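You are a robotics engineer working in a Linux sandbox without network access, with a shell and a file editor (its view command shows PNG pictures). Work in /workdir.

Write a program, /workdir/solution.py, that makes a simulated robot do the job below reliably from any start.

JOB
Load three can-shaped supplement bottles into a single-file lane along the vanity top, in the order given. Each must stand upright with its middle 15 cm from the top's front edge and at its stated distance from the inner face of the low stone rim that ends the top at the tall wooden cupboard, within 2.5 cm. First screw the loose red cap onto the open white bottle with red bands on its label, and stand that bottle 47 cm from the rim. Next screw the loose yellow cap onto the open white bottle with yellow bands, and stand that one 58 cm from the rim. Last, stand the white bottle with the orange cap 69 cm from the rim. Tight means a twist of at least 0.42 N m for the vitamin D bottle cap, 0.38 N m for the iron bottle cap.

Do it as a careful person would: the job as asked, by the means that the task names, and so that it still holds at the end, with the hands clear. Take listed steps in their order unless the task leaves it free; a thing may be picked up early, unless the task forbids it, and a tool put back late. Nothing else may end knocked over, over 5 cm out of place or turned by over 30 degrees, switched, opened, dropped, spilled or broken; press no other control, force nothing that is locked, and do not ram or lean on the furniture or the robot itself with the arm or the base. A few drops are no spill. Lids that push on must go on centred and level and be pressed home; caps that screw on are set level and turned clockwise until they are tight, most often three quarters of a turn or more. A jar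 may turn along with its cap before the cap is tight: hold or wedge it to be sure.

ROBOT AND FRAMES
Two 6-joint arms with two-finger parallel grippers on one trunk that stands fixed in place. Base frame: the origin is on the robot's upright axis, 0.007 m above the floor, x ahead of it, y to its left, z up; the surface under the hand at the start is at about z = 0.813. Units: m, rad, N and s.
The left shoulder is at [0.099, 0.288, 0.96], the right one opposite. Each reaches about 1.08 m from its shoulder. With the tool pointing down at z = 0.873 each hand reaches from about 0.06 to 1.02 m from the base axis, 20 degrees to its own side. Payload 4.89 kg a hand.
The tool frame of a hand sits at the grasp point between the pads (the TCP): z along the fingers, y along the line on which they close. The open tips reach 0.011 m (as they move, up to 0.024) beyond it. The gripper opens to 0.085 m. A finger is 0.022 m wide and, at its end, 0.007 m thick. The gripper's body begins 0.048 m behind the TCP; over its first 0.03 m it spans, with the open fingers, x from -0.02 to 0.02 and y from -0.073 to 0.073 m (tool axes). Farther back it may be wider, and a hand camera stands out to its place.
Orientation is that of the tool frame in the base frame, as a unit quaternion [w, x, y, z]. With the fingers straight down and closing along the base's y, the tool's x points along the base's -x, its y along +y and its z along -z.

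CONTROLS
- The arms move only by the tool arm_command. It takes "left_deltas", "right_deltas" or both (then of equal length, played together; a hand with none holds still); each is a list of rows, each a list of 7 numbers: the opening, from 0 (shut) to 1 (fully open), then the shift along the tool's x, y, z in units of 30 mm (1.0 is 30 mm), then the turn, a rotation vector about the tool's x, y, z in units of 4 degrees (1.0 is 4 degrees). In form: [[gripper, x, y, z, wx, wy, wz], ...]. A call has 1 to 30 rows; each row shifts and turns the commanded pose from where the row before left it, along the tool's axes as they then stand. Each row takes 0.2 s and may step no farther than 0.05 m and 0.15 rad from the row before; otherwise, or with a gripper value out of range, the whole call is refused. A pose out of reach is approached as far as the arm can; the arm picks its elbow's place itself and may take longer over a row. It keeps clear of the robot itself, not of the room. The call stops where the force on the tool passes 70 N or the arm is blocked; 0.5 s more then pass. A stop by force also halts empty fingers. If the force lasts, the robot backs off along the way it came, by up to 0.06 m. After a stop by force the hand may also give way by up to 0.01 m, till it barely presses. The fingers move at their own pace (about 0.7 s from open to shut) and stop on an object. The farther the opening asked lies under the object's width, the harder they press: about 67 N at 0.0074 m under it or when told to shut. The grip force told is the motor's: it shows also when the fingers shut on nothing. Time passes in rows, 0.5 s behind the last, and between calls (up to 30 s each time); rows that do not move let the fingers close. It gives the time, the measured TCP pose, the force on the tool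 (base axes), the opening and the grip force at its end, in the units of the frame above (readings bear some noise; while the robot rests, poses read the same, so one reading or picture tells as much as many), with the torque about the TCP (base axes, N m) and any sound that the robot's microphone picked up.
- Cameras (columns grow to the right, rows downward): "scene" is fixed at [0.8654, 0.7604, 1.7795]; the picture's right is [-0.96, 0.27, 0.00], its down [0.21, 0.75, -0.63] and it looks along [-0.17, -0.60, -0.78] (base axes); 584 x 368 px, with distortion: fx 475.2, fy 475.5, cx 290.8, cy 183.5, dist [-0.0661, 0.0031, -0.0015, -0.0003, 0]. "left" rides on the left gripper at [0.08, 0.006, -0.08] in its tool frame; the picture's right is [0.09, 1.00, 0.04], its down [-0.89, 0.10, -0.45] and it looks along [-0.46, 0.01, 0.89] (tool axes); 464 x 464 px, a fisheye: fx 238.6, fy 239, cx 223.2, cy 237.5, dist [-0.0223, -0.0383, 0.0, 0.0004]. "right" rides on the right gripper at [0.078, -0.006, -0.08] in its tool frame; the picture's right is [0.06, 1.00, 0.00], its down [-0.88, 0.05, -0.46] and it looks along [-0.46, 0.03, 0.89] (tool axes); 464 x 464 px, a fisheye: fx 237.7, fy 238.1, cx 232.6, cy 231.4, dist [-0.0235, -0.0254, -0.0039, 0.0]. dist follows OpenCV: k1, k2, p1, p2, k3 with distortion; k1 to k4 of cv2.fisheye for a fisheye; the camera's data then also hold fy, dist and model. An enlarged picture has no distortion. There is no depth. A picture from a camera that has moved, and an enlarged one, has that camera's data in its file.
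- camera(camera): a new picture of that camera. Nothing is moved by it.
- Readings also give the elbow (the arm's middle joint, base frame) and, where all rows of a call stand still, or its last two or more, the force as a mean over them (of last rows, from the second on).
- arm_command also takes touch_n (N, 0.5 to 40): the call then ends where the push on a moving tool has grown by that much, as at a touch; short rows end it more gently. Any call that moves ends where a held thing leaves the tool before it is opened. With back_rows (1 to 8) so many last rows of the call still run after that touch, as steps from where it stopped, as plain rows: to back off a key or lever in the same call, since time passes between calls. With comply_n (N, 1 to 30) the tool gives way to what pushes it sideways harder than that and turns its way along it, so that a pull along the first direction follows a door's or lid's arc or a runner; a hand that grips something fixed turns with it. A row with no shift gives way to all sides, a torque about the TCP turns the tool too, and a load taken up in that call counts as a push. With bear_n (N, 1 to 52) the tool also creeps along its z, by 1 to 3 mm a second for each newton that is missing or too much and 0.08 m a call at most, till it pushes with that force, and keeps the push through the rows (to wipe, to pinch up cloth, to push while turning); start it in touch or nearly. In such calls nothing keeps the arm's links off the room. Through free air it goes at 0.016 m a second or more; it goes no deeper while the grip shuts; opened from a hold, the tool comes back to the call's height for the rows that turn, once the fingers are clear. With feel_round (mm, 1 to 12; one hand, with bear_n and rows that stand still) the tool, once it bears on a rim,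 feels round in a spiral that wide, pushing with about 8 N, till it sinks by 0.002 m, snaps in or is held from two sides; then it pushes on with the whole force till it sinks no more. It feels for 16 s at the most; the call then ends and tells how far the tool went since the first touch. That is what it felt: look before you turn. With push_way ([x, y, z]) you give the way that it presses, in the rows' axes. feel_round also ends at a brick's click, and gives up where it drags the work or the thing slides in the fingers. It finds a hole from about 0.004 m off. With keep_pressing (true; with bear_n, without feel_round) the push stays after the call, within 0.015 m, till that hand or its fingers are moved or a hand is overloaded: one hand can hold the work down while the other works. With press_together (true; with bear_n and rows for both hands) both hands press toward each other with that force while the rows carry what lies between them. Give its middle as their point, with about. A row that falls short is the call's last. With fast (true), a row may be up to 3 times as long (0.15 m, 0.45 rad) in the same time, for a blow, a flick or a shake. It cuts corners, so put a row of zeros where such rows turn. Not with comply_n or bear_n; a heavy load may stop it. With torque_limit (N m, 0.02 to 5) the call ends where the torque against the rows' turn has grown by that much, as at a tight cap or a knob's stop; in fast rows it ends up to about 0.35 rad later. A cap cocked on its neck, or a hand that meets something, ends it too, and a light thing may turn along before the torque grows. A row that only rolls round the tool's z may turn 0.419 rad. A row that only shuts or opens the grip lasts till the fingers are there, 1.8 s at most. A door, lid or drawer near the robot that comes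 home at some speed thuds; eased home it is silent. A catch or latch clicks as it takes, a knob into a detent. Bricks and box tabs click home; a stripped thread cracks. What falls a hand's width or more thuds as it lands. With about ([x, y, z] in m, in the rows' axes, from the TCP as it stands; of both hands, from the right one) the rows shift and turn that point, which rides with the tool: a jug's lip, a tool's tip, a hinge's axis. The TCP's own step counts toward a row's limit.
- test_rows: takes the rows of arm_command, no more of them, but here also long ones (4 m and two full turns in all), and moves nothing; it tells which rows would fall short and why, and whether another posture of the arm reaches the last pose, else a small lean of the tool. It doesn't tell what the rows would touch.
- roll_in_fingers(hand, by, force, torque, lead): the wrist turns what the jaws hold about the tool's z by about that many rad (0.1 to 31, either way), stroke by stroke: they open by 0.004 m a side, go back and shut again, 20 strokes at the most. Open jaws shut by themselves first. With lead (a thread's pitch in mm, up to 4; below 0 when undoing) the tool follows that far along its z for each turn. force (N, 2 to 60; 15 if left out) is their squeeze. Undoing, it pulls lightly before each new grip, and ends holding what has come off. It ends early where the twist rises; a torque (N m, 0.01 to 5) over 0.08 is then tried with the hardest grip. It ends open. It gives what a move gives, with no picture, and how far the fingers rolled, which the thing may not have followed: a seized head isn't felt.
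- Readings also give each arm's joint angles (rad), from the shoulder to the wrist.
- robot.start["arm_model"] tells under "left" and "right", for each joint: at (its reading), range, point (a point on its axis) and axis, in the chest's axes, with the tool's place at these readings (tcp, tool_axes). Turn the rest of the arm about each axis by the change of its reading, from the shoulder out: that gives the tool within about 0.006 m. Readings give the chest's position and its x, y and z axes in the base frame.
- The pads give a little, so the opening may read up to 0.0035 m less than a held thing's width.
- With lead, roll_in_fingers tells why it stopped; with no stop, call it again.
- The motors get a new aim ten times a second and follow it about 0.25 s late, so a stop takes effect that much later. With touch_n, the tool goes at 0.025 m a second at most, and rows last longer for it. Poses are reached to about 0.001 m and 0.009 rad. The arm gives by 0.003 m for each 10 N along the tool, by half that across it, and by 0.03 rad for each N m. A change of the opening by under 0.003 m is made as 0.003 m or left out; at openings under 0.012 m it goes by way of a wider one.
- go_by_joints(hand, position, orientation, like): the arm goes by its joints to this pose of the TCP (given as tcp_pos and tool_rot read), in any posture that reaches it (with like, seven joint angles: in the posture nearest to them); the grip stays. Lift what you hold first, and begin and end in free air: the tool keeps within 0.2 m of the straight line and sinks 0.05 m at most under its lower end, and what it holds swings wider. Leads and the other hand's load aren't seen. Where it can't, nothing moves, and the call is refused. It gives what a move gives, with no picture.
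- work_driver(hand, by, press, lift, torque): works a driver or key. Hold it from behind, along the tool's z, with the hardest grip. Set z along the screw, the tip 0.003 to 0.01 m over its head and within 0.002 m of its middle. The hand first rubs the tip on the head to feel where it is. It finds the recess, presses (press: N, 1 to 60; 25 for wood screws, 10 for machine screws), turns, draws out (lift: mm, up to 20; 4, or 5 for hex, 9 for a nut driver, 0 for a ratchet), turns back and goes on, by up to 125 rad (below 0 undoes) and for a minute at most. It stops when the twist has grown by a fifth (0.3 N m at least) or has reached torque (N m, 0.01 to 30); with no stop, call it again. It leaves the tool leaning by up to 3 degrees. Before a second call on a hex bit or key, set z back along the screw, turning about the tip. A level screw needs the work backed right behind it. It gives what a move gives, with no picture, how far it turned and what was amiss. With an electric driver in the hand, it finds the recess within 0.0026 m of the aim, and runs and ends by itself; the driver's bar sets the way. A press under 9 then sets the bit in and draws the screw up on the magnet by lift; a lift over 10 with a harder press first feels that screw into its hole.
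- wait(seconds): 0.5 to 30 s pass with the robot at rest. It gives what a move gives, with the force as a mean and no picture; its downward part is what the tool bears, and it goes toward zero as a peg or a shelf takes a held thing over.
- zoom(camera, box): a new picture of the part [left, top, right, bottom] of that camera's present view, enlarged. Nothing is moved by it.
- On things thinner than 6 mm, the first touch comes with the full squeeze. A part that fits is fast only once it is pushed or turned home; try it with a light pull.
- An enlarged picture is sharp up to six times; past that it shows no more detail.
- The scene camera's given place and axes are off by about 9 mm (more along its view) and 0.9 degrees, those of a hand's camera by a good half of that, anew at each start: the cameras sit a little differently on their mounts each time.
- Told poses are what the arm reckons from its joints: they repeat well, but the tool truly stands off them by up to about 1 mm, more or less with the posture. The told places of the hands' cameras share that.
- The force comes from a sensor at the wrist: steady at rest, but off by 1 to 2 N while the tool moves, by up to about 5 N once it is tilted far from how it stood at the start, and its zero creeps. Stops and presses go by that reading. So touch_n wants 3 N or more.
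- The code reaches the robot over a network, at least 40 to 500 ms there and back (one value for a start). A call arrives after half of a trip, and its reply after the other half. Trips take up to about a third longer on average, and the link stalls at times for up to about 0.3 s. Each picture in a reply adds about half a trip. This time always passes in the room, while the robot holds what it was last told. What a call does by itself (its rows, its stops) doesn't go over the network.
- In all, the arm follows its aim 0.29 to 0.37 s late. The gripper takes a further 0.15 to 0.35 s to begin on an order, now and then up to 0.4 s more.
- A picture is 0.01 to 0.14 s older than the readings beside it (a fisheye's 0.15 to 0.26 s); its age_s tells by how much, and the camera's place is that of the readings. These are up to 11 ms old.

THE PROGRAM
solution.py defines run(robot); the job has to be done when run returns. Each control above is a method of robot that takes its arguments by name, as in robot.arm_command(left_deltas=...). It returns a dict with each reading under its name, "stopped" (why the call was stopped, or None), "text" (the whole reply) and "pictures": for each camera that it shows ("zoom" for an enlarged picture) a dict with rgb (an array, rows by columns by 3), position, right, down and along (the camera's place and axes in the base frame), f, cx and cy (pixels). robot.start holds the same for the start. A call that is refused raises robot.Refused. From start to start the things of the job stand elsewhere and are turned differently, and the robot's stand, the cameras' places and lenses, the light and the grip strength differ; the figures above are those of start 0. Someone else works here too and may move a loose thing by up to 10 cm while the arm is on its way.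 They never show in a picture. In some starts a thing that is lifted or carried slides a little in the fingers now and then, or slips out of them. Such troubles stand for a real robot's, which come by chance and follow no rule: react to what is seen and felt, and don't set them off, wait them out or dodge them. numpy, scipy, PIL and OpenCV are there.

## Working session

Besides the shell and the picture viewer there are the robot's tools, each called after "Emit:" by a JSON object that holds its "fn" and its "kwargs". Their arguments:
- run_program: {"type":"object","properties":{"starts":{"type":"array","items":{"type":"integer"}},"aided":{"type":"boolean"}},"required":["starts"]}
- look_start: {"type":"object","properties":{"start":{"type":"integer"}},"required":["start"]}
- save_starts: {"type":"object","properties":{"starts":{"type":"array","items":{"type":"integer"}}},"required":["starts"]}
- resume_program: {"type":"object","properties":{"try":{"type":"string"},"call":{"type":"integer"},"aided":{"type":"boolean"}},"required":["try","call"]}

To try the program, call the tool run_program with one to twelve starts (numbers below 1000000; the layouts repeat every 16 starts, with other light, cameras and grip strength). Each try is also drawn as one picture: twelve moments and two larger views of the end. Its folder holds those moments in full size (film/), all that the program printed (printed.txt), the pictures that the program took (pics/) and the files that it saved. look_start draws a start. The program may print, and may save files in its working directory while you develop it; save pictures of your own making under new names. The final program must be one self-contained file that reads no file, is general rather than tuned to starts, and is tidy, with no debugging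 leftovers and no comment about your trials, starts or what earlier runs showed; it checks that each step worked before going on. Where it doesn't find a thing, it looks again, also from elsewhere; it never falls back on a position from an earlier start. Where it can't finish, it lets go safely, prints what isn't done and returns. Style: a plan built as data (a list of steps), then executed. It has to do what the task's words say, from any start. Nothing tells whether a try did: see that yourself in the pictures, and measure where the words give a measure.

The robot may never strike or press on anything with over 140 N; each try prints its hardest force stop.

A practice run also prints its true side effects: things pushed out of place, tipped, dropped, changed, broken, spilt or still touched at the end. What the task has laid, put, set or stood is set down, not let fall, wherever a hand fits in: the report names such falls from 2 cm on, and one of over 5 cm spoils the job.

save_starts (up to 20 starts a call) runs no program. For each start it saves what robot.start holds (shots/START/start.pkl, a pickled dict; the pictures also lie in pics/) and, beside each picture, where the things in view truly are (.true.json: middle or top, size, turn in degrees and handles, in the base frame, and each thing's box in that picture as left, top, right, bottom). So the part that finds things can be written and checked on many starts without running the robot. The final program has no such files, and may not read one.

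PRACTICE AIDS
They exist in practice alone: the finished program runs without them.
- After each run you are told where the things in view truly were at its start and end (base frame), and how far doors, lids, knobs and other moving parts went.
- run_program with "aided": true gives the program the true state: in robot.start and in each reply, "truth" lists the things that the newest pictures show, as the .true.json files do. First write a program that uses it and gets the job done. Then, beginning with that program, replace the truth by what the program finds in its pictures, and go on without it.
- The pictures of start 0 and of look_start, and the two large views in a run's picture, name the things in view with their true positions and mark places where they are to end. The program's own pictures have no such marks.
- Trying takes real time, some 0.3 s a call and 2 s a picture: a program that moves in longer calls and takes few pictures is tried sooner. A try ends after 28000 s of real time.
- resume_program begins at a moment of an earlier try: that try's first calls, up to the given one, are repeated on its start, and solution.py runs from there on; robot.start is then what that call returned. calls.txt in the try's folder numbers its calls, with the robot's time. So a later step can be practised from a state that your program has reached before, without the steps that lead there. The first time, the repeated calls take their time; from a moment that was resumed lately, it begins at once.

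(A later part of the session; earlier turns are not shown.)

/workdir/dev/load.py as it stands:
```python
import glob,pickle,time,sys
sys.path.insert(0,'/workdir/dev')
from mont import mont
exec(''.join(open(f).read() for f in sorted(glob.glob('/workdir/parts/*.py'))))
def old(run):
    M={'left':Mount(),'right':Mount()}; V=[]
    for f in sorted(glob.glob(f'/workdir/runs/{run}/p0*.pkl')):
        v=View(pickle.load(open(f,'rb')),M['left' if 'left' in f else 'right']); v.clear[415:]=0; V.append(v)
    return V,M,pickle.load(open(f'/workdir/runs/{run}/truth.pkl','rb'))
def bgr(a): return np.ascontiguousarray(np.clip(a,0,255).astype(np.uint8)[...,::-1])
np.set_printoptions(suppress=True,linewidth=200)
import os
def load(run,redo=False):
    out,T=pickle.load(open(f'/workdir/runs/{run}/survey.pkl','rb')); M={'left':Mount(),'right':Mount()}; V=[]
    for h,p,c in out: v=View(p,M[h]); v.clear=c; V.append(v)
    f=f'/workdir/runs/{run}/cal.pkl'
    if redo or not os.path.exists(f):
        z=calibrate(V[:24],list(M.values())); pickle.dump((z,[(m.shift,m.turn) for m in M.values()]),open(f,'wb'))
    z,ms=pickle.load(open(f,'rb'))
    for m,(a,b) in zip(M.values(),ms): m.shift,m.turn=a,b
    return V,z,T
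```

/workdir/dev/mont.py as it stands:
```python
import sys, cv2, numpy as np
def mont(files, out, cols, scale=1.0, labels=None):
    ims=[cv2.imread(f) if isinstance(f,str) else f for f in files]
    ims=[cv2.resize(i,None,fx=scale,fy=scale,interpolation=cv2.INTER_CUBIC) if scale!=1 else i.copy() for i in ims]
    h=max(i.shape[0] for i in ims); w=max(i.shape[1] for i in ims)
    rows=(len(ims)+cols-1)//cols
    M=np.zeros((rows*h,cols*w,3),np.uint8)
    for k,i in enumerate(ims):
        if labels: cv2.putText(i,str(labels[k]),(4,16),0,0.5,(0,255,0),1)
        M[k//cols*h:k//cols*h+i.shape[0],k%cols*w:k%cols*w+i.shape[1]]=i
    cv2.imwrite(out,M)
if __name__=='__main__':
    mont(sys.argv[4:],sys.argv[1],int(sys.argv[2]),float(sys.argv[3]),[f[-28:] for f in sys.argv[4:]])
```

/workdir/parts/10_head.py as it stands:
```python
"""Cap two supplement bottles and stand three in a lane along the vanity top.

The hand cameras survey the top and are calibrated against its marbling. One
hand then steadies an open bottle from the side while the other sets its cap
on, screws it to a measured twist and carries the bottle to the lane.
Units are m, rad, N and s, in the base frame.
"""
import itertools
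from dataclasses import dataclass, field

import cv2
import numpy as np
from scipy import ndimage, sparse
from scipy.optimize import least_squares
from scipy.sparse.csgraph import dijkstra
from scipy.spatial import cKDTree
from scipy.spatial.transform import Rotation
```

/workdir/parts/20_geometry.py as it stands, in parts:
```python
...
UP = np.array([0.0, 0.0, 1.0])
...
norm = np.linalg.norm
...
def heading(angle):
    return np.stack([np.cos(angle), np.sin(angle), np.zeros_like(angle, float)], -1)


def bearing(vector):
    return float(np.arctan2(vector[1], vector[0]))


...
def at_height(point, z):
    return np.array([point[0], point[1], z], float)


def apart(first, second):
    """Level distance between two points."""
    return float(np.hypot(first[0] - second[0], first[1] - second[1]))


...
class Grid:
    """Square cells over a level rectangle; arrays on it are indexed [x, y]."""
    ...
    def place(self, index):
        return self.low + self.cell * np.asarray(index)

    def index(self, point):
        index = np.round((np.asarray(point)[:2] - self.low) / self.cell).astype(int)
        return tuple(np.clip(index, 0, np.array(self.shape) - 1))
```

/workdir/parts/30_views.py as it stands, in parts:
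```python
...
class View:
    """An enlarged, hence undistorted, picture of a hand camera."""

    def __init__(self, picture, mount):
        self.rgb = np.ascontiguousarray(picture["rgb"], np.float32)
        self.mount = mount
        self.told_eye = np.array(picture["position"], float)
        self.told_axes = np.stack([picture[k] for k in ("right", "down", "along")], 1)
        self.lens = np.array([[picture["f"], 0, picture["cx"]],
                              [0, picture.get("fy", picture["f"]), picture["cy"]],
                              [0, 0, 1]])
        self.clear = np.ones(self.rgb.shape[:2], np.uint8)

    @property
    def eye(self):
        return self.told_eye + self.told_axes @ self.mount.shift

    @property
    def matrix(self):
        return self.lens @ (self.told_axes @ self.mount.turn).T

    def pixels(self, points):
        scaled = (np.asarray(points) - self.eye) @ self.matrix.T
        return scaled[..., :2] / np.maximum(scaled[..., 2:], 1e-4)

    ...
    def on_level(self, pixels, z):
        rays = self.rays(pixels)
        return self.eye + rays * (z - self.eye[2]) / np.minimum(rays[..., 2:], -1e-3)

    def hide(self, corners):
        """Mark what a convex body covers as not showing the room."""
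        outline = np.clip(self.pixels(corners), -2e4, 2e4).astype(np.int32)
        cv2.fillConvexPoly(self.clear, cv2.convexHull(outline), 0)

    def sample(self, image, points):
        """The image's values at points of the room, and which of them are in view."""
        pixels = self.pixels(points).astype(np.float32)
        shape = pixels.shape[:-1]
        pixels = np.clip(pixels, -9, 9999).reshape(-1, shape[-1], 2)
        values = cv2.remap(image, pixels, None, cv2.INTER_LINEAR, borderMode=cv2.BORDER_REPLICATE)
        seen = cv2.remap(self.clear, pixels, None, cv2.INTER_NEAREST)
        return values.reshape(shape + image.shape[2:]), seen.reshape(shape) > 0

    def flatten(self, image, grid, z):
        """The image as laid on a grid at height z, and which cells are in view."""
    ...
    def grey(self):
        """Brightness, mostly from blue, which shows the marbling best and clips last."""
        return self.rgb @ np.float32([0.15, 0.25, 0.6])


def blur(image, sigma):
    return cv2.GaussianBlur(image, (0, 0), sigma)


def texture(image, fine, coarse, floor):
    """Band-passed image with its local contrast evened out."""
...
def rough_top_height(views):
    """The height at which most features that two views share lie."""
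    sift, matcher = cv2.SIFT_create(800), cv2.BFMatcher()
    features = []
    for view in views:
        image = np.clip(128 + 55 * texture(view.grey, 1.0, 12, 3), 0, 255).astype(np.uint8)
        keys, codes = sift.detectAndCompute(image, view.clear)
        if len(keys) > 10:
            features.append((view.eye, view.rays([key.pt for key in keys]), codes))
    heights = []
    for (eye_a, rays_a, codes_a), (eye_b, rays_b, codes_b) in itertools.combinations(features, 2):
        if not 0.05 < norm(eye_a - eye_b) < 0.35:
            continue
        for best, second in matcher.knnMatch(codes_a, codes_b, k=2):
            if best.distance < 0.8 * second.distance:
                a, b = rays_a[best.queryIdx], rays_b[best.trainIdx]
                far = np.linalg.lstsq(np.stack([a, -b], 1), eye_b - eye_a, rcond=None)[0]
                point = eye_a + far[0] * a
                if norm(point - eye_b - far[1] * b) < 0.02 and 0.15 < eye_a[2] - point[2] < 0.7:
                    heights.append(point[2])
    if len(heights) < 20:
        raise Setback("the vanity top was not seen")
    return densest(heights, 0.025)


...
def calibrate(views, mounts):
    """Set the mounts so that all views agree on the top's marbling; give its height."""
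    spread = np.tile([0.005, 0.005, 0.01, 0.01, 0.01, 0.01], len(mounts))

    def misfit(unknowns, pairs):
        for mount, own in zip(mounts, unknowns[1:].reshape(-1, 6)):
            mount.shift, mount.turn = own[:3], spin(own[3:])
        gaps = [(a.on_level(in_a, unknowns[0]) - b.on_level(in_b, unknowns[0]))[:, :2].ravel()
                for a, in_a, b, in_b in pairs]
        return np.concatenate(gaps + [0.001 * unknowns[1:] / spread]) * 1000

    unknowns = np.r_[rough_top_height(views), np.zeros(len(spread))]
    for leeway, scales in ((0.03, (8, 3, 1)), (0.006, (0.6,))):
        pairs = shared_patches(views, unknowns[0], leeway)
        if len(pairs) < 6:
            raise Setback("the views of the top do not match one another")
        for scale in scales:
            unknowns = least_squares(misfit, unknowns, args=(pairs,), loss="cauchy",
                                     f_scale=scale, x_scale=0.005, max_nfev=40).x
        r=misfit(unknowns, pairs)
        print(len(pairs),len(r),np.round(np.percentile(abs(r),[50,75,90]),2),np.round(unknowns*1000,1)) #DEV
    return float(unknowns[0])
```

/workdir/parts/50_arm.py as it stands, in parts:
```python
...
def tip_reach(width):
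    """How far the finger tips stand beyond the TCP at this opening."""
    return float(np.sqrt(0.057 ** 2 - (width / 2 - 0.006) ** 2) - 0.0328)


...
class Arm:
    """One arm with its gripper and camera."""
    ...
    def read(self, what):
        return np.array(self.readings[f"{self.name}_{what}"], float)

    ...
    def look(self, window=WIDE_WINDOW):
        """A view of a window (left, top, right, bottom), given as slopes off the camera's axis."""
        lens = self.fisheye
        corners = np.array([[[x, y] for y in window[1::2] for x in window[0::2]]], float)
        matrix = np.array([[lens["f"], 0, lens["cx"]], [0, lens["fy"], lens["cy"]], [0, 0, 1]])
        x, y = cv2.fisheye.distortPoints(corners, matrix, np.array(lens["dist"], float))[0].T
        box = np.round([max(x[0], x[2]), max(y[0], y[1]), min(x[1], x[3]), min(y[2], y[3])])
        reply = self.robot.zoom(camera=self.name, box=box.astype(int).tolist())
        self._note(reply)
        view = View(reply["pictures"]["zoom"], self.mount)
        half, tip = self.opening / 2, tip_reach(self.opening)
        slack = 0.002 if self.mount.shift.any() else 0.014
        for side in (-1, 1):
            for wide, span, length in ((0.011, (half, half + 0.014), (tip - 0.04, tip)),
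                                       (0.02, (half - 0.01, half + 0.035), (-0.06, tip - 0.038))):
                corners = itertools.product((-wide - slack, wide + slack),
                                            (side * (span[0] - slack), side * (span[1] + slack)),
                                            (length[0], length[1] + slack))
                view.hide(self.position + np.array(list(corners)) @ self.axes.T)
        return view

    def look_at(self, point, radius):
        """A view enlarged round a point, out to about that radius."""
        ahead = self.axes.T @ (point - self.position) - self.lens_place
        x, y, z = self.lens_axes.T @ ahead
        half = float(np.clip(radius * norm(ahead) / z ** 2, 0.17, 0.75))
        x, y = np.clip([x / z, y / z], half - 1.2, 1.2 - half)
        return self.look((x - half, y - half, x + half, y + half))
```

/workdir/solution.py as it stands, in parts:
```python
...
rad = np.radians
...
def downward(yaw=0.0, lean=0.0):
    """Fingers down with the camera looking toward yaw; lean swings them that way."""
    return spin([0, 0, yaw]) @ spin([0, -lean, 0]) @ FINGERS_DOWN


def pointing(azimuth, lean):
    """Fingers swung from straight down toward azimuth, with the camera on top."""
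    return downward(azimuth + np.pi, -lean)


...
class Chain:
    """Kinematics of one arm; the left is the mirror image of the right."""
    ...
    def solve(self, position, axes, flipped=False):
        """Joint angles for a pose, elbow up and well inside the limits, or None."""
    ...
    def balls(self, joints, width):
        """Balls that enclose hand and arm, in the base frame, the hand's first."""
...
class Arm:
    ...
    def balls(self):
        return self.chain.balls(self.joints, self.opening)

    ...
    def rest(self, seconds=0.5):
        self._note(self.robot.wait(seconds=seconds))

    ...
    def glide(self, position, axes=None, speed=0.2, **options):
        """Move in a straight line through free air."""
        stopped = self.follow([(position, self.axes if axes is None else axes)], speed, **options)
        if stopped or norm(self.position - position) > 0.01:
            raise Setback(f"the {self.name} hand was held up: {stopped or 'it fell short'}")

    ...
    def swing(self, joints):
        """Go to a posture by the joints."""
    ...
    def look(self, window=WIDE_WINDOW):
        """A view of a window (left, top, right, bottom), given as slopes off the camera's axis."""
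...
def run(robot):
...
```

View /workdir/view/a.png

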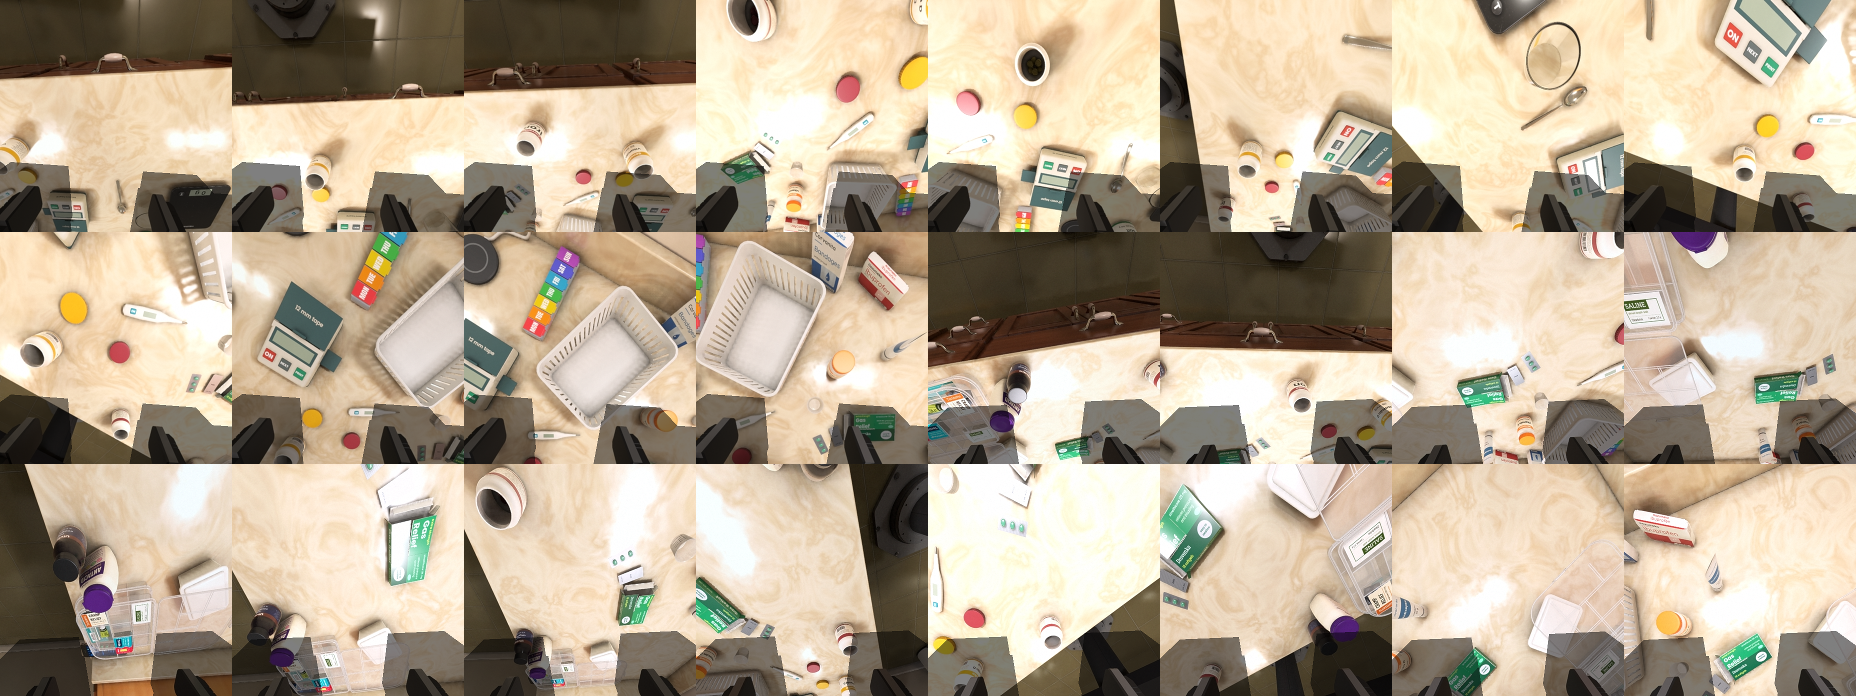

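```bash
cd /workdir; python3 - <<'E'
p='/workdir/parts/30_views.py'; s=open(p).read()
s=s.replace('''    def __init__(self, picture, mount):
        self.rgb = np.ascontiguousarray(picture["rgb"], np.float32)
        self.mount = mount
''','''    def __init__(self, picture, mount, hand=None):
        self.rgb = np.ascontiguousarray(picture["rgb"], np.float32)
        self.mount, self.hand = mount, hand
''')
a=s.index('    def hide(self'); b=s.index('    def sample(')
s=s[:a]+'''    def mask_fingers(self, slack):
        """Mark what the hand's own fingers cover as not showing the room."""
        position, axes, opening = self.hand
        half, tip = opening / 2, tip_reach(opening)
        blocks = ((0.011, half, half + 0.014, tip - 0.04, tip),
                  (0.02, half - 0.01, half + 0.035, -0.06, tip - 0.038))
        self.clear[:] = 1
        for side, (wide, inner, outer, back, front) in itertools.product((-1, 1), blocks):
            corners = itertools.product((-wide - slack, wide + slack),
                                        (side * (inner - slack), side * (outer + slack)),
                                        (back, front + slack))
            outline = self.pixels(position + np.array(list(corners)) @ axes.T)
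            outline = cv2.convexHull(np.clip(outline, -2e4, 2e4).astype(np.int32))
            cv2.fillConvexPoly(self.clear, outline, 0)

'''+s[b:]
s=s.replace('''    return float(unknowns[0])
''','''    for view in views:
        view.mask_fingers(0.003)
    return float(unknowns[0])
''')
s=s.replace("        r=misfit(unknowns, pairs)\n        print(len(pairs),len(r),np.round(np.percentile(abs(r),[50,75,90]),2),np.round(unknowns*1000,1)) #DEV\n","        misfit(unknowns, pairs)\n")
s=s.replace('''    @property
    def grey(self):''','''    @cached_property
    def grey(self):''')
s=s.replace('''        return self.rgb @ np.float32([0.15, 0.25, 0.6])
''','''        return self.rgb @ np.float32([0.15, 0.25, 0.6])

    @cached_property
    def tint(self):
        """Colours in proportion to that of the stone top."""
        bright = self.rgb[self.grey >= np.percentile(self.grey, 50)]
        return self.rgb / np.maximum(np.median(bright, axis=0), 1)
''')
open(p,'w').write(s)
p='/workdir/parts/10_head.py'; s=open(p).read()
s=s.replace("from dataclasses import dataclass, field\n","from dataclasses import dataclass, field, replace\nfrom functools import cached_property\n"); open(p,'w').write(s)
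p='/workdir/parts/50_arm.py'; s=open(p).read()
a=s.index('        view = View(reply["pictures"]'); b=s.index('    def look_at')
s=s[:a]+'''        view = View(reply["pictures"]["zoom"], self.mount, (self.position, self.axes, self.opening))
        view.mask_fingers(0.002 if self.mount.shift.any() else 0.012)
        return view

'''+s[b:]
open(p,'w').write(s)
p='/workdir/dev/load.py'; s=open(p).read()
s=s.replace("    return V,z,T\n",'''    st=pickle.load(open('/workdir/shots/%s/start.pkl'%run.split('start')[1],'rb'))
    class R: start=st
    A={h:Arm(R,h,dict(st)) for h in M}
    for v,(h,_,_) in zip(V,out):
        ax=v.told_axes@A[h].lens_axes.T; v.hand=(v.told_eye-ax@A[h].lens_place,ax,.085); v.mask_fingers(.003)
    return V,z,T
''')
open(p,'w').write(s)
E
cat > /tmp/t.py <<'E'
exec(open('/workdir/dev/load.py').read())
def slopes(view,grid,z,floor):
    flat,seen=view.flatten(view.soft,grid,z)
    gx,gy=cv2.Sobel(flat,-1,0,1,scale=1/8),cv2.Sobel(flat,-1,1,0,scale=1/8)
    w=seen/np.sqrt(cv2.blur(gx*gx+gy*gy,(5,5))+floor**2)
    return gx*w,gy*w,seen
ims=[]
for s in(0,5,10,15):
    V,z0,T=load(f'008_start{s}'); t=time.time()
    for v in V: v.soft=blur(v.grey,0.9)
    g=Grid([.42,-.55],[1.2,.7],.002); H=np.arange(-.006,.16,.003); S=[]
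    for h in H:
        sx=sy=n=e=np.float32(0)
        for v in V:
            gx,gy,m=slopes(v,g,z0+h,1.5); sx=sx+gx; sy=sy+gy; n=n+m.astype(np.float32); e=e+gx*gx+gy*gy
        S.append(cv2.blur((sx*sx+sy*sy-e)/np.maximum(n*(n-1)+2,8),(5,5)))
    S=np.array(S); np.save(f'/tmp/S{s}.npy',S.astype(np.float16)); print(time.time()-t)
    hm=H[S.argmax(0)]; c=cv2.applyColorMap(np.clip(hm/.15*255,0,255).astype(np.uint8),cv2.COLORMAP_TURBO)
    ims.append((c*np.clip((S.max(0)-.15)/.25,0,1)[...,None]).astype(np.uint8))
    if s in(0,): ims.append(cv2.applyColorMap((n*20).clip(0,255).astype(np.uint8),cv2.COLORMAP_TURBO))
mont(ims,'/workdir/view/a.png',3)
E
python3 /tmp/t.py
```

```text
2.579651355743408
2.5054962635040283
2.4718053340911865
2.534403085708618
```

View /workdir/view/a.png

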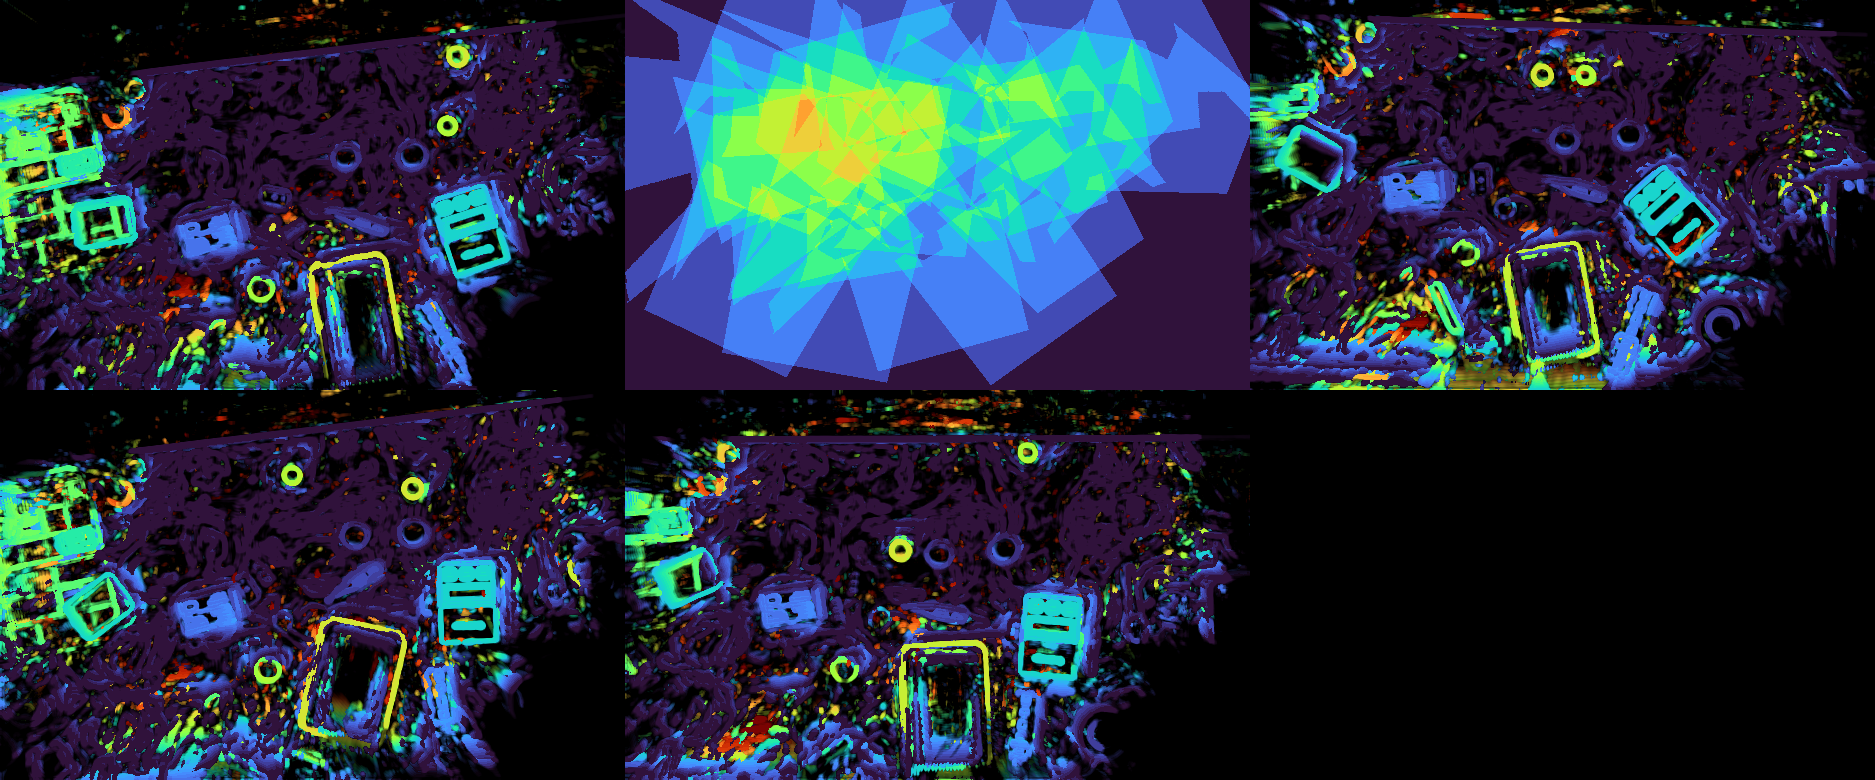

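```bash
cd /workdir; cat > dev/survey.py <<'E'
SURVEY = {
    "left": ((0.54, 0.13, 0, 10), (0.54, 0.28, 0, 0), (0.54, 0.43, 0, 5), (0.54, 0.58, -20, 0),
             (0.70, 0.50, 10, 0), (0.70, 0.35, 20, 5), (0.70, 0.20, 0, 0), (0.70, 0.06, -15, 15),
             (0.62, 0.40, -75, 15), (0.68, 0.55, -120, 0), (0.70, 0.42, -150, 10),
             (0.70, 0.26, -150, 0), (0.70, 0.10, -140, 0), (0.76, 0.0, -170, -25),
             (0.76, 0.16, -160, -25), (0.88, 0.30, -150, -22), (0.88, 0.16, -150, -25),
             (0.86, 0.04, -170, -25)),
    "right": ((0.54, -0.26, 0, 0), (0.54, -0.14, 0, 10), (0.54, -0.02, 10, 0),
              (0.70, -0.02, 10, 10), (0.70, -0.14, 0, 0), (0.72, -0.26, 10, 15),
              (0.62, -0.28, -85, 20), (0.70, -0.05, -80, 20), (0.58, -0.28, 80, -15),
              (0.72, -0.26, 90, -25), (0.70, -0.04, 145, 0), (0.70, -0.20, 155, 5),
              (0.78, -0.26, 155, -25), (0.78, -0.10, 170, -25), (0.85, -0.03, 175, -28),
              (0.88, -0.14, 165, -26), (0.88, -0.25, 150, -22)),
}
E
cat parts/*.py dev/survey.py > solution.py; cat >> solution.py <<'E'
import pickle
def run(robot):
    rd=dict(robot.start); A={h:Arm(robot,h,rd) for h in('left','right')}; out=[]; T={t['name']:t for t in rd.get('truth',[])}
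    for h,o in(('left','right'),('right','left')):
        A[o].swing(A[o].chain.solve(np.array([0.38,0.55 if o=='left' else -0.4,1.15]),downward()))
        for x,y,yaw,lean in SURVEY[h]:
            A[h].glide(np.array([x,y,1.1]),downward(rad(yaw),rad(lean))); A[h].rest()
            v=A[h].look(); out.append((h,rd['pictures']['zoom'],v.clear))
            T.update({t['name']:t for t in rd.get('truth',[])})
    for p in((0.80,-0.30,1.16),(0.80,-0.22,1.06),(0.66,-0.26,1.11)):
        A[h].glide(np.array(p),pointing(rad(-80),rad(48))); A[h].rest()
        v=A[h].look((-.6,-1.2,.6,0)); out.append((h,rd['pictures']['zoom'],v.clear))
    pickle.dump((out,T),open('survey.pkl','wb'))
E
sed -i 's/V\[:24\]/V[:35]/' dev/load.py; python3 - <<'E'
exec(open('/workdir/dev/load.py').read()); exec(open('/workdir/dev/survey.py').read())
P=[(h,np.array([x,y,1.1]),downward(rad(a),rad(l))) for h in SURVEY for x,y,a,l in SURVEY[h]]+[('right',np.array(p),pointing(rad(-80),rad(48))) for p in((0.80,-0.30,1.16),(0.80,-0.22,1.06),(0.66,-0.26,1.11))]
B=[]
for h,p,R in P:
    q=Chain(h).solve(p,R)
    if q is None: print('no',h,p)
    else: B.append(Chain(h).balls(q,.085))
b=np.vstack(B); print((b[:,0]+b[:,3]).max(),(b[:,1]-b[:,3])[b[:,0]>.4].min(),q)
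E
```

```text
0.9358530310991039 -0.4762625192550458 [ 0.33094689  0.3914483   1.34302372  1.56315997  2.39509646 -1.33933801]
```

Emit:
{"fn": "run_program", "kwargs": {"starts": [5,32,2,14,9], "aided": true}}

```text
start 5: the program ran to its end; ended at 183 s after 118 calls; force stops 0; side effects: none; picture: runs/009_start5/film.png
truly, at the start (base frame, m): iron bottle middle [0.57, 0.12, 0.859], turned -80.0 degrees; middle of the vanity top top [0.815, 0.052, 0.819], turned -92.0 degrees; vitamin D bottle middle [0.569, 0.034, 0.863], turned -64.0 degrees; vitamin C bottle middle [0.923, -0.12, 0.857], turned -92.0 degrees; antacid flip lid middle [0.544, -0.368, 0.94], turned to -0.0 degrees (shut 0.0, open 165.0); cough syrup cap middle [0.492, -0.316, 0.908], turned -103.0 degrees; antacid bottle cap middle [0.545, -0.368, 0.933], turned -148.0 degrees; printer power key middle [0.781, 0.278, 0.864], slid to -0.0 (shut 0.0, open 0.002); next name key middle [0.804, 0.253, 0.864], slid to -0.0 (shut 0.0, open 0.002); vitamin D bottle cap middle [0.691, 0.206, 0.826], turned -71.0 degrees; print key middle [0.826, 0.227, 0.864], slid to -0.0 (shut 0.0, open 0.002); cough syrup bottle middle [0.492, -0.316, 0.866], turned -103.0 degrees; antacid bottle middle [0.545, -0.368, 0.878], turned -148.0 degrees; label printer middle [0.857, 0.277, 0.841], turned -48.0 degrees; tape cover middle [0.877, 0.319, 0.863], turned to -0.0 degrees (shut 0.0, open 115.0); softgel blister middle [0.718, -0.158, 0.823], turned -62.0 degrees
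truly, at the end (base frame, m): iron bottle middle [0.57, 0.12, 0.859], turned -80.0 degrees; middle of the vanity top top [0.815, 0.052, 0.819], turned -92.0 degrees; vitamin D bottle middle [0.569, 0.034, 0.863], turned -64.0 degrees; vitamin C bottle middle [0.923, -0.12, 0.857], turned -92.0 degrees; antacid flip lid middle [0.544, -0.368, 0.94], turned to -0.0 degrees (shut 0.0, open 165.0); antacid bottle cap middle [0.545, -0.368, 0.933], turned -148.0 degrees; cough syrup cap middle [0.492, -0.316, 0.908], turned -103.0 degrees; antacid bottle middle [0.545, -0.368, 0.878], turned -148.0 degrees; swab tub lid middle [0.736, -0.424, 0.87], turned -119.0 degrees; cough syrup bottle middle [0.492, -0.316, 0.866], turned -103.0 degrees; green name panel middle [0.808, -0.2, 0.845], turned -84.0 degrees; softgel blister middle [0.718, -0.158, 0.823], turned -62.0 degrees; saline packet middle [0.617, -0.459, 0.873], turned 95.0 degrees; green medicine carton middle [0.795, -0.223, 0.83], turned -84.0 degrees; saline packet middle [0.617, -0.463, 0.871], turned 94.0 degrees; saline packet middle [0.617, -0.464, 0.869], turned 93.0 degrees
truly, parts that move: antacid flip lid turns from 0 (shut) to 165 (open) degrees: -0 at the start, -0 to -0 on the way, -0 at the end; printer power key slides from 0 (shut) to 2 (open) mm: -0 at the start, -0 to -0 on the way, -0 at the end; next name key slides from 0 (shut) to 2 (open) mm: -0 at the start, -0 to -0 on the way, -0 at the end; print key slides from 0 (shut) to 2 (open) mm: -0 at the start, -0 to -0 on the way, -0 at the end; tape cover turns from 0 (shut) to 115 (open) degrees: -0 at the start, -0 to -0 on the way, -0 at the end; scale tare button slides from 0 (shut) to 2 (open) mm: -0 at the start, -0 to -0 on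 the way, -0 at the end; thermometer key slides from 0 (shut) to 2 (open) mm: -0 at the start, -0 to -0 on the way, -0 at the end; Monday lid turns from 0 (shut) to 125 (open) degrees: -0 at the start, -0 to -0 on the way, -0 at the end

start 32: the program ran to its end; ended at 138 s after 118 calls; force stops 0; side effects: none; picture: runs/009_start32/film.png
truly, at the start (base frame, m): 
truly, at the end (base frame, m): iron bottle middle [0.671, 0.345, 0.853], turned -143.0 degrees; middle of the vanity top top [0.864, 0.144, 0.813], turned -83.0 degrees; vitamin D bottle middle [0.531, 0.365, 0.857], turned 157.0 degrees; vitamin C bottle middle [0.996, -0.029, 0.85], turned -91.0 degrees; antacid flip lid middle [0.65, -0.318, 0.933], turned to -0.0 degrees (shut 0.0, open 165.0); antacid bottle cap middle [0.65, -0.318, 0.926], turned -89.0 degrees; cough syrup cap middle [0.602, -0.279, 0.901], turned -143.0 degrees; antacid bottle middle [0.65, -0.318, 0.871], turned -89.0 degrees; cough syrup bottle middle [0.602, -0.279, 0.86], turned -143.0 degrees; cream carton scrap middle [0.641, -0.402, 0.878], turned 14.0 degrees; saline packet middle [0.745, -0.391, 0.867], turned 103.0 degrees; saline packet middle [0.746, -0.396, 0.862], turned 102.0 degrees; saline packet middle [0.747, -0.398, 0.857], turned 102.0 degrees; medicine organizer case middle [0.702, -0.465, 0.863], turned -77.0 degrees; cold sore gel tube middle [0.661, -0.467, 0.856], turned 12.0 degrees; swab tub lid middle [0.864, -0.342, 0.863], turned -80.0 degrees
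truly, parts that move: antacid flip lid turns from 0 (shut) to 165 (open) degrees: -0 at the start, -0 to -0 on the way, -0 at the end; printer power key slides from 0 (shut) to 2 (open) mm: -0 at the start, -0 to -0 on the way, -0 at the end; next name key slides from 0 (shut) to 2 (open) mm: -0 at the start, -0 to -0 on the way, -0 at the end; print key slides from 0 (shut) to 2 (open) mm: -0 at the start, -0 to -0 on the way, -0 at the end; scale tare button slides from 0 (shut) to 2 (open) mm: -0 at the start, -0 to -0 on the way, -0 at the end; tape cover turns from 0 (shut) to 115 (open) degrees: -0 at the start, -0 to -0 on the way, -0 at the end; thermometer key slides from 0 (shut) to 2 (open) mm: -0 at the start, -0 to -0 on the way, -0 at the end; Monday lid turns from 0 (shut) to 125 (open) degrees: -0 at the start, -0 to -0 on the way, -0 at the end

start 2: the program ran to its end; ended at 137 s after 118 calls; force stops 0; side effects: none; picture: runs/009_start2/film.png
truly, at the start (base frame, m): 
truly, at the end (base frame, m): 
truly, parts that move: antacid flip lid turns from 0 (shut) to 165 (open) degrees: -0 at the start, -0 to -0 on the way, -0 at the end; scale tare button slides from 0 (shut) to 2 (open) mm: -0 at the start, -0 to -0 on the way, -0 at the end; printer power key slides from 0 (shut) to 2 (open) mm: -0 at the start, -0 to -0 on the way, -0 at the end; next name key slides from 0 (shut) to 2 (open) mm: -0 at the start, -0 to -0 on the way, -0 at the end; print key slides from 0 (shut) to 2 (open) mm: -0 at the start, -0 to -0 on the way, -0 at the end; thermometer key slides from 0 (shut) to 2 (open) mm: -0 at the start, -0 to -0 on the way, -0 at the end; tape cover turns from 0 (shut) to 115 (open) degrees: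 -0 at the start, -0 to -0 on the way, -0 at the end; Monday lid turns from 0 (shut) to 125 (open) degrees: -0 at the start, -0 to -0 on the way, -0 at the end

start 14: the program ran to its end; ended at 144 s after 118 calls; force stops 0; side effects: none; picture: runs/009_start14/film.png
truly, at the start (base frame, m): iron bottle middle [0.575, -0.053, 0.863], turned -17.0 degrees; middle of the vanity top top [0.868, 0.185, 0.823], turned -85.0 degrees; vitamin D bottle middle [0.568, 0.483, 0.867], turned -103.0 degrees; vitamin C bottle middle [0.988, 0.017, 0.86], turned -85.0 degrees; cough syrup cap middle [0.599, -0.22, 0.911], turned -130.0 degrees; antacid flip lid middle [0.654, -0.263, 0.944], turned to -0.0 degrees (shut 0.0, open 165.0); antacid bottle cap middle [0.654, -0.263, 0.936], turned -131.0 degrees; cough syrup bottle middle [0.599, -0.22, 0.87], turned -130.0 degrees; antacid bottle middle [0.654, -0.263, 0.881], turned -131.0 degrees; cream carton scrap middle [0.633, -0.356, 0.888], turned 13.0 degrees; caplet blister middle [0.632, -0.355, 0.884], turned -82.0 degrees; caplet blister middle [0.626, -0.362, 0.877], turned -76.0 degrees; caplet blister middle [0.634, -0.354, 0.87], turned -69.0 degrees; caplet blister middle [0.635, -0.352, 0.863], turned -92.0 degrees; vitamin D bottle cap middle [0.718, 0.318, 0.829], turned -136.0 degrees; saline packet middle [0.737, -0.348, 0.877], turned 102.0 degrees
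truly, at the end (base frame, m): iron bottle middle [0.575, -0.053, 0.863], turned -17.0 degrees; middle of the vanity top top [0.868, 0.185, 0.823], turned -85.0 degrees; vitamin D bottle middle [0.568, 0.483, 0.867], turned -103.0 degrees; vitamin C bottle middle [0.988, 0.017, 0.86], turned -85.0 degrees; antacid flip lid middle [0.654, -0.263, 0.944], turned to -0.0 degrees (shut 0.0, open 165.0); antacid bottle cap middle [0.654, -0.263, 0.936], turned -131.0 degrees; cough syrup cap middle [0.599, -0.22, 0.911], turned -130.0 degrees; antacid bottle middle [0.654, -0.263, 0.881], turned -131.0 degrees; cream carton scrap middle [0.633, -0.356, 0.888], turned 13.0 degrees; caplet blister middle [0.632, -0.355, 0.884], turned -82.0 degrees; caplet blister middle [0.626, -0.362, 0.877], turned -76.0 degrees; caplet blister middle [0.634, -0.354, 0.87], turned -69.0 degrees; cough syrup bottle middle [0.599, -0.22, 0.87], turned -130.0 degrees; saline packet middle [0.737, -0.348, 0.877], turned 102.0 degrees; saline packet middle [0.738, -0.351, 0.875], turned 102.0 degrees; saline packet middle [0.739, -0.357, 0.87], turned 102.0 degrees
truly, parts that move: antacid flip lid turns from 0 (shut) to 165 (open) degrees: -0 at the start, -0 to -0 on the way, -0 at the end; print key slides from 0 (shut) to 2 (open) mm: -0 at the start, -0 to -0 on the way, -0 at the end; printer power key slides from 0 (shut) to 2 (open) mm: -0 at the start, -0 to -0 on the way, -0 at the end; next name key slides from 0 (shut) to 2 (open) mm: -0 at the start, -0 to -0 on the way, -0 at the end; scale tare button slides from 0 (shut) to 2 (open) mm: -0 at the start, -0 to -0 on the way, -0 at the end; tape cover turns from 0 (shut) to 115 (open) degrees: -0 at the start, -0 to -0 on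 the way, -0 at the end; thermometer key slides from 0 (shut) to 2 (open) mm: -0 at the start, -0 to -0 on the way, -0 at the end; Monday lid turns from 0 (shut) to 125 (open) degrees: -0 at the start, -0 to -0 on the way, -0 at the end

start 9: the program ran to its end; ended at 163 s after 118 calls; force stops 0; side effects: none; picture: runs/009_start9/film.png
truly, at the start (base frame, m): 
truly, at the end (base frame, m): 
truly, parts that move: antacid flip lid turns from 0 (shut) to 165 (open) degrees: -0 at the start, -0 to -0 on the way, -0 at the end; printer power key slides from 0 (shut) to 2 (open) mm: -0 at the start, -0 to -0 on the way, -0 at the end; next name key slides from 0 (shut) to 2 (open) mm: -0 at the start, -0 to -0 on the way, -0 at the end; print key slides from 0 (shut) to 2 (open) mm: -0 at the start, -0 to -0 on the way, -0 at the end; thermometer key slides from 0 (shut) to 2 (open) mm: -0 at the start, -0 to -0 on the way, -0 at the end; tape cover turns from 0 (shut) to 115 (open) degrees: -0 at the start, -0 to -0 on the way, -0 at the end; Monday lid turns from 0 (shut) to 125 (open) degrees: -0 at the start, -0 to -0 on the way, -0 at the end
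```

```bash
cd /workdir; cat > parts/40_find.py <<'E'

# ---------------------------------------------------------------- finding things

CAP_LEVELS = np.arange(0.009, 0.019, 0.003)
BOTTLE_LEVELS = np.arange(0.066, 0.106, 0.003)
DISC_RADII = np.arange(0.016, 0.0275, 0.0015)


@dataclass
class Thing:
    """A loose "cap", an "open" bottle or a "closed" one, by the circle at its top."""
    kind: str
    colour: str
    top: np.ndarray
    radius: float
    score: float = 0.0

    @property
    def girth(self):
        """Radius of the widest part."""
        return self.radius + {"cap": 0.0, "open": 0.0055, "closed": 0.0025}[self.kind]


def slopes(view, grid, z):
    """Brightness slopes along x and y at level z, about 1 at any plain edge."""
    flat, seen = view.flatten(view.soft, grid, z)
    along_x, along_y = cv2.Sobel(flat, -1, 0, 1) / 8, cv2.Sobel(flat, -1, 1, 0) / 8
    weight = seen / np.sqrt(cv2.blur(along_x ** 2 + along_y ** 2, (5, 5)) + 2.0)
    return along_x * weight, along_y * weight, seen.astype(np.float32)


def relief(views, grid, top):
    """Points above the top on which several views agree: the outlines of what stands there."""
    levels = top + np.arange(0, 0.17, 0.004)
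    pixels = np.stack(np.meshgrid(*[np.arange(0, n, 2) for n in views[0].clear.shape[::-1]]), -1)
    drifts = [(view.on_level(pixels, view.eye[2] - 1) - view.eye)[..., :2] for view in views]
    drifts = [np.float32(drift[..., ::-1] / grid.cell) for drift in drifts]
    best = np.zeros((len(views),) + pixels.shape[:2], np.float32)
    chosen = np.zeros(best.shape, int)
    for number, z in enumerate(levels):
        fields = [slopes(view, grid, z) for view in views]
        all_x, all_y, count = map(sum, zip(*fields))
        others = np.maximum(count - 1, 3)
        for k, (view, (own_x, own_y, _)) in enumerate(zip(views, fields)):
            accord = cv2.blur((own_x * (all_x - own_x) + own_y * (all_y - own_y)) / others, (5, 5))
            below = np.float32((view.eye[:2] - grid.low)[::-1] / grid.cell)
            accord = cv2.remap(accord, below + drifts[k] * np.float32(view.eye[2] - z), None,
                               cv2.INTER_LINEAR)
            chosen[k][accord > best[k]] = number
            np.maximum(best[k], accord, out=best[k])
    votes = np.zeros(grid.shape + levels.shape, np.uint8)
    for view, accord, number in zip(views, best, chosen):
        sure = (accord > 0.25) & (number > 1)
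        points = view.on_level(pixels[sure], levels[number[sure], None])
        own = np.zeros_like(votes)
        own[grid.index(points) + (number[sure],)] = 1
        votes += ndimage.maximum_filter(own, (2, 2, 2))
    labels, _ = ndimage.label(votes >= 3, np.ones((3, 3, 3)))
    weight = np.bincount(labels.ravel(), np.maximum(votes.ravel(), 2) - 2.0)
    cells = np.argwhere((weight >= 130)[labels] & (labels > 0))
    return np.column_stack([grid.place(cells[:, :2]), levels[cells[:, 2]]])


def find_discs(views, grid, levels, radii, least):
    """Level circles that are darker inside than out: (score, centre, radius), best first."""
    reach = int(max(radii) / grid.cell) + 3
    offsets = np.mgrid[-reach:reach + 1, -reach:reach + 1].astype(np.float32)
    distance = np.hypot(*offsets) + 1e-6
    best, where = np.zeros(grid.shape, np.float32), np.zeros(grid.shape + (2,))
    for z in levels:
        all_x, all_y, count = map(sum, zip(*[slopes(view, grid, z) for view in views]))
        count = np.maximum(count, min(len(views), 4))
        for radius in radii:
            ring = np.exp(-(distance - radius / grid.cell) ** 2 / 0.8)
            outward = ring / ring.sum() * offsets / distance
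            score = (cv2.filter2D(all_x / count, -1, outward[0])
                     + cv2.filter2D(all_y / count, -1, outward[1]))
            where[score > best] = z, radius
            best = np.maximum(best, score)
    peaks = np.argwhere((best == ndimage.maximum_filter(best, 2 * reach)) & (best > least))
    discs = [(float(best[i, j]), at_height(grid.place([i, j]), where[i, j, 0]), where[i, j, 1])
             for i, j in peaks]
    return sorted(discs, key=lambda disc: -disc[0])


def warmth(tints):
    """How vivid colours between red and yellow are, and their hue from 0 (red) to 1 (yellow)."""
    red, green, blue = np.moveaxis(tints, -1, 0)
    return (red - blue) / np.maximum(red, 0.15), (green - blue) / np.maximum(red - blue, 1e-3)


def lid_tint(views, centre, radius):
    """The colour inside a disc, from the views with the least glare on it."""
    points = centre + 0.55 * radius * heading(np.linspace(0, 2 * np.pi, 12, endpoint=False))
    samples = [view.sample(view.tint, points) for view in views]
    tints = sorted((np.median(tint, axis=0) for tint, seen in samples if seen.all()), key=min)
    return np.median(tints[:len(tints) // 2 + 1], axis=0) if tints else np.ones(3)


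def wall_tints(views, centre, radius, heights):
    """Colours of an upright cylinder at these heights, from the views that see its side."""
    tints = [np.empty((0, len(heights), 3))]
    for view in views:
        toward = view.eye - centre
        if norm(toward[:2]) > 0.35 * toward[2]:
            ring = at_height(centre, 0) + radius * heading(bearing(toward) + np.linspace(-.6, .6, 9))
            tint, seen = view.sample(view.tint, ring[:, None] + heights[:, None] * UP)
            tints.append(tint[seen.all(1)])
    return np.vstack(tints)

E
python3 - <<'E'
p='/workdir/parts/20_geometry.py'; s=open(p).read()
s=s.replace('''    def index(self, point):
        index = np.round((np.asarray(point)[:2] - self.low) / self.cell).astype(int)
        return tuple(np.clip(index, 0, np.array(self.shape) - 1))
''','''    def index(self, points):
        index = np.round((np.asarray(points)[..., :2] - self.low) / self.cell).astype(int)
        return tuple(np.clip(index, 0, np.array(self.shape) - 1).T)
'''); open(p,'w').write(s)
p='/workdir/parts/30_views.py'; s=open(p).read()
s=s.replace('''    @cached_property
    def tint(''','''    @cached_property
    def soft(self):
        return blur(self.grey, 0.9)

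    @cached_property
    def tint('''); open(p,'w').write(s)
E
cat > /tmp/t.py <<'E'
exec(open('/workdir/dev/load.py').read())
ims=[];rim=[]
for s in(5,32,2,14,9):
    V,z0,T=load(f'009_start{s}'); t=time.time(); rim+=[bgr(v.rgb) for v in V[35:37]]; V=V[:35]
    g=Grid([.42,-.55],[1.2,.75],.0025)
    P=relief(V,g,z0); P=P[np.argsort(P[:,2])]; print(s,z0,len(P),time.time()-t)
    F=[v.flatten(v.rgb,g,z0) for v in V]; im=bgr(0.5*sum(f*m[...,None] for f,m in F)/np.maximum(1,sum(m*1 for f,m in F))[...,None])
    im[g.index(P)]=cv2.applyColorMap(np.clip((P[:,2:]-z0)/.15*255,0,255).astype(np.uint8),cv2.COLORMAP_TURBO)[:,0]; ims.append(im)
    for L in(CAP_LEVELS,BOTTLE_LEVELS):
        for sc,c,r in find_discs(V,g,z0+L,DISC_RADII,.35)[:5 if L[0]>.05 else 3]:
            n=[k for k,t in T.items() if 'centre' in t and apart(t['centre'],c)<.01][:1]
            lt=lid_tint(V,c,r); H=c[2]-z0; w=np.median(wall_tints(V,c,r+.0055,z0+H*np.array([.45,.5,.55,.6,.65,.72])),axis=0)
            print('  %.2f'%sc,np.round(c-[0,0,z0],3),round(r,4),n,np.round([lt[0],*warmth(lt)],2),*([np.round(warmth(w)[0],2),np.round(warmth(w)[1][2],2),np.round(w[-1],2)] if H>.05 else []))
mont(ims,'/workdir/view/a.png',3,1.2); mont(rim,'/workdir/view/b.png',5,.7)
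E
python3 /tmp/t.py 2>&1 | grep -v Warn
```

```text
Traceback (most recent call last):
  File "/tmp/t.py", line 4, in <module>
    V,z0,T=load(f'009_start{s}'); t=time.time(); rim+=[bgr(v.rgb) for v in V[35:37]]; V=V[:35]
           ~~~~^^^^^^^^^^^^^^^^^
  File "<string>", line 18, in load
  File "<string>", line 284, in calibrate
  File "<string>", line 137, in mask_fingers
TypeError: cannot unpack non-iterable NoneType object
```

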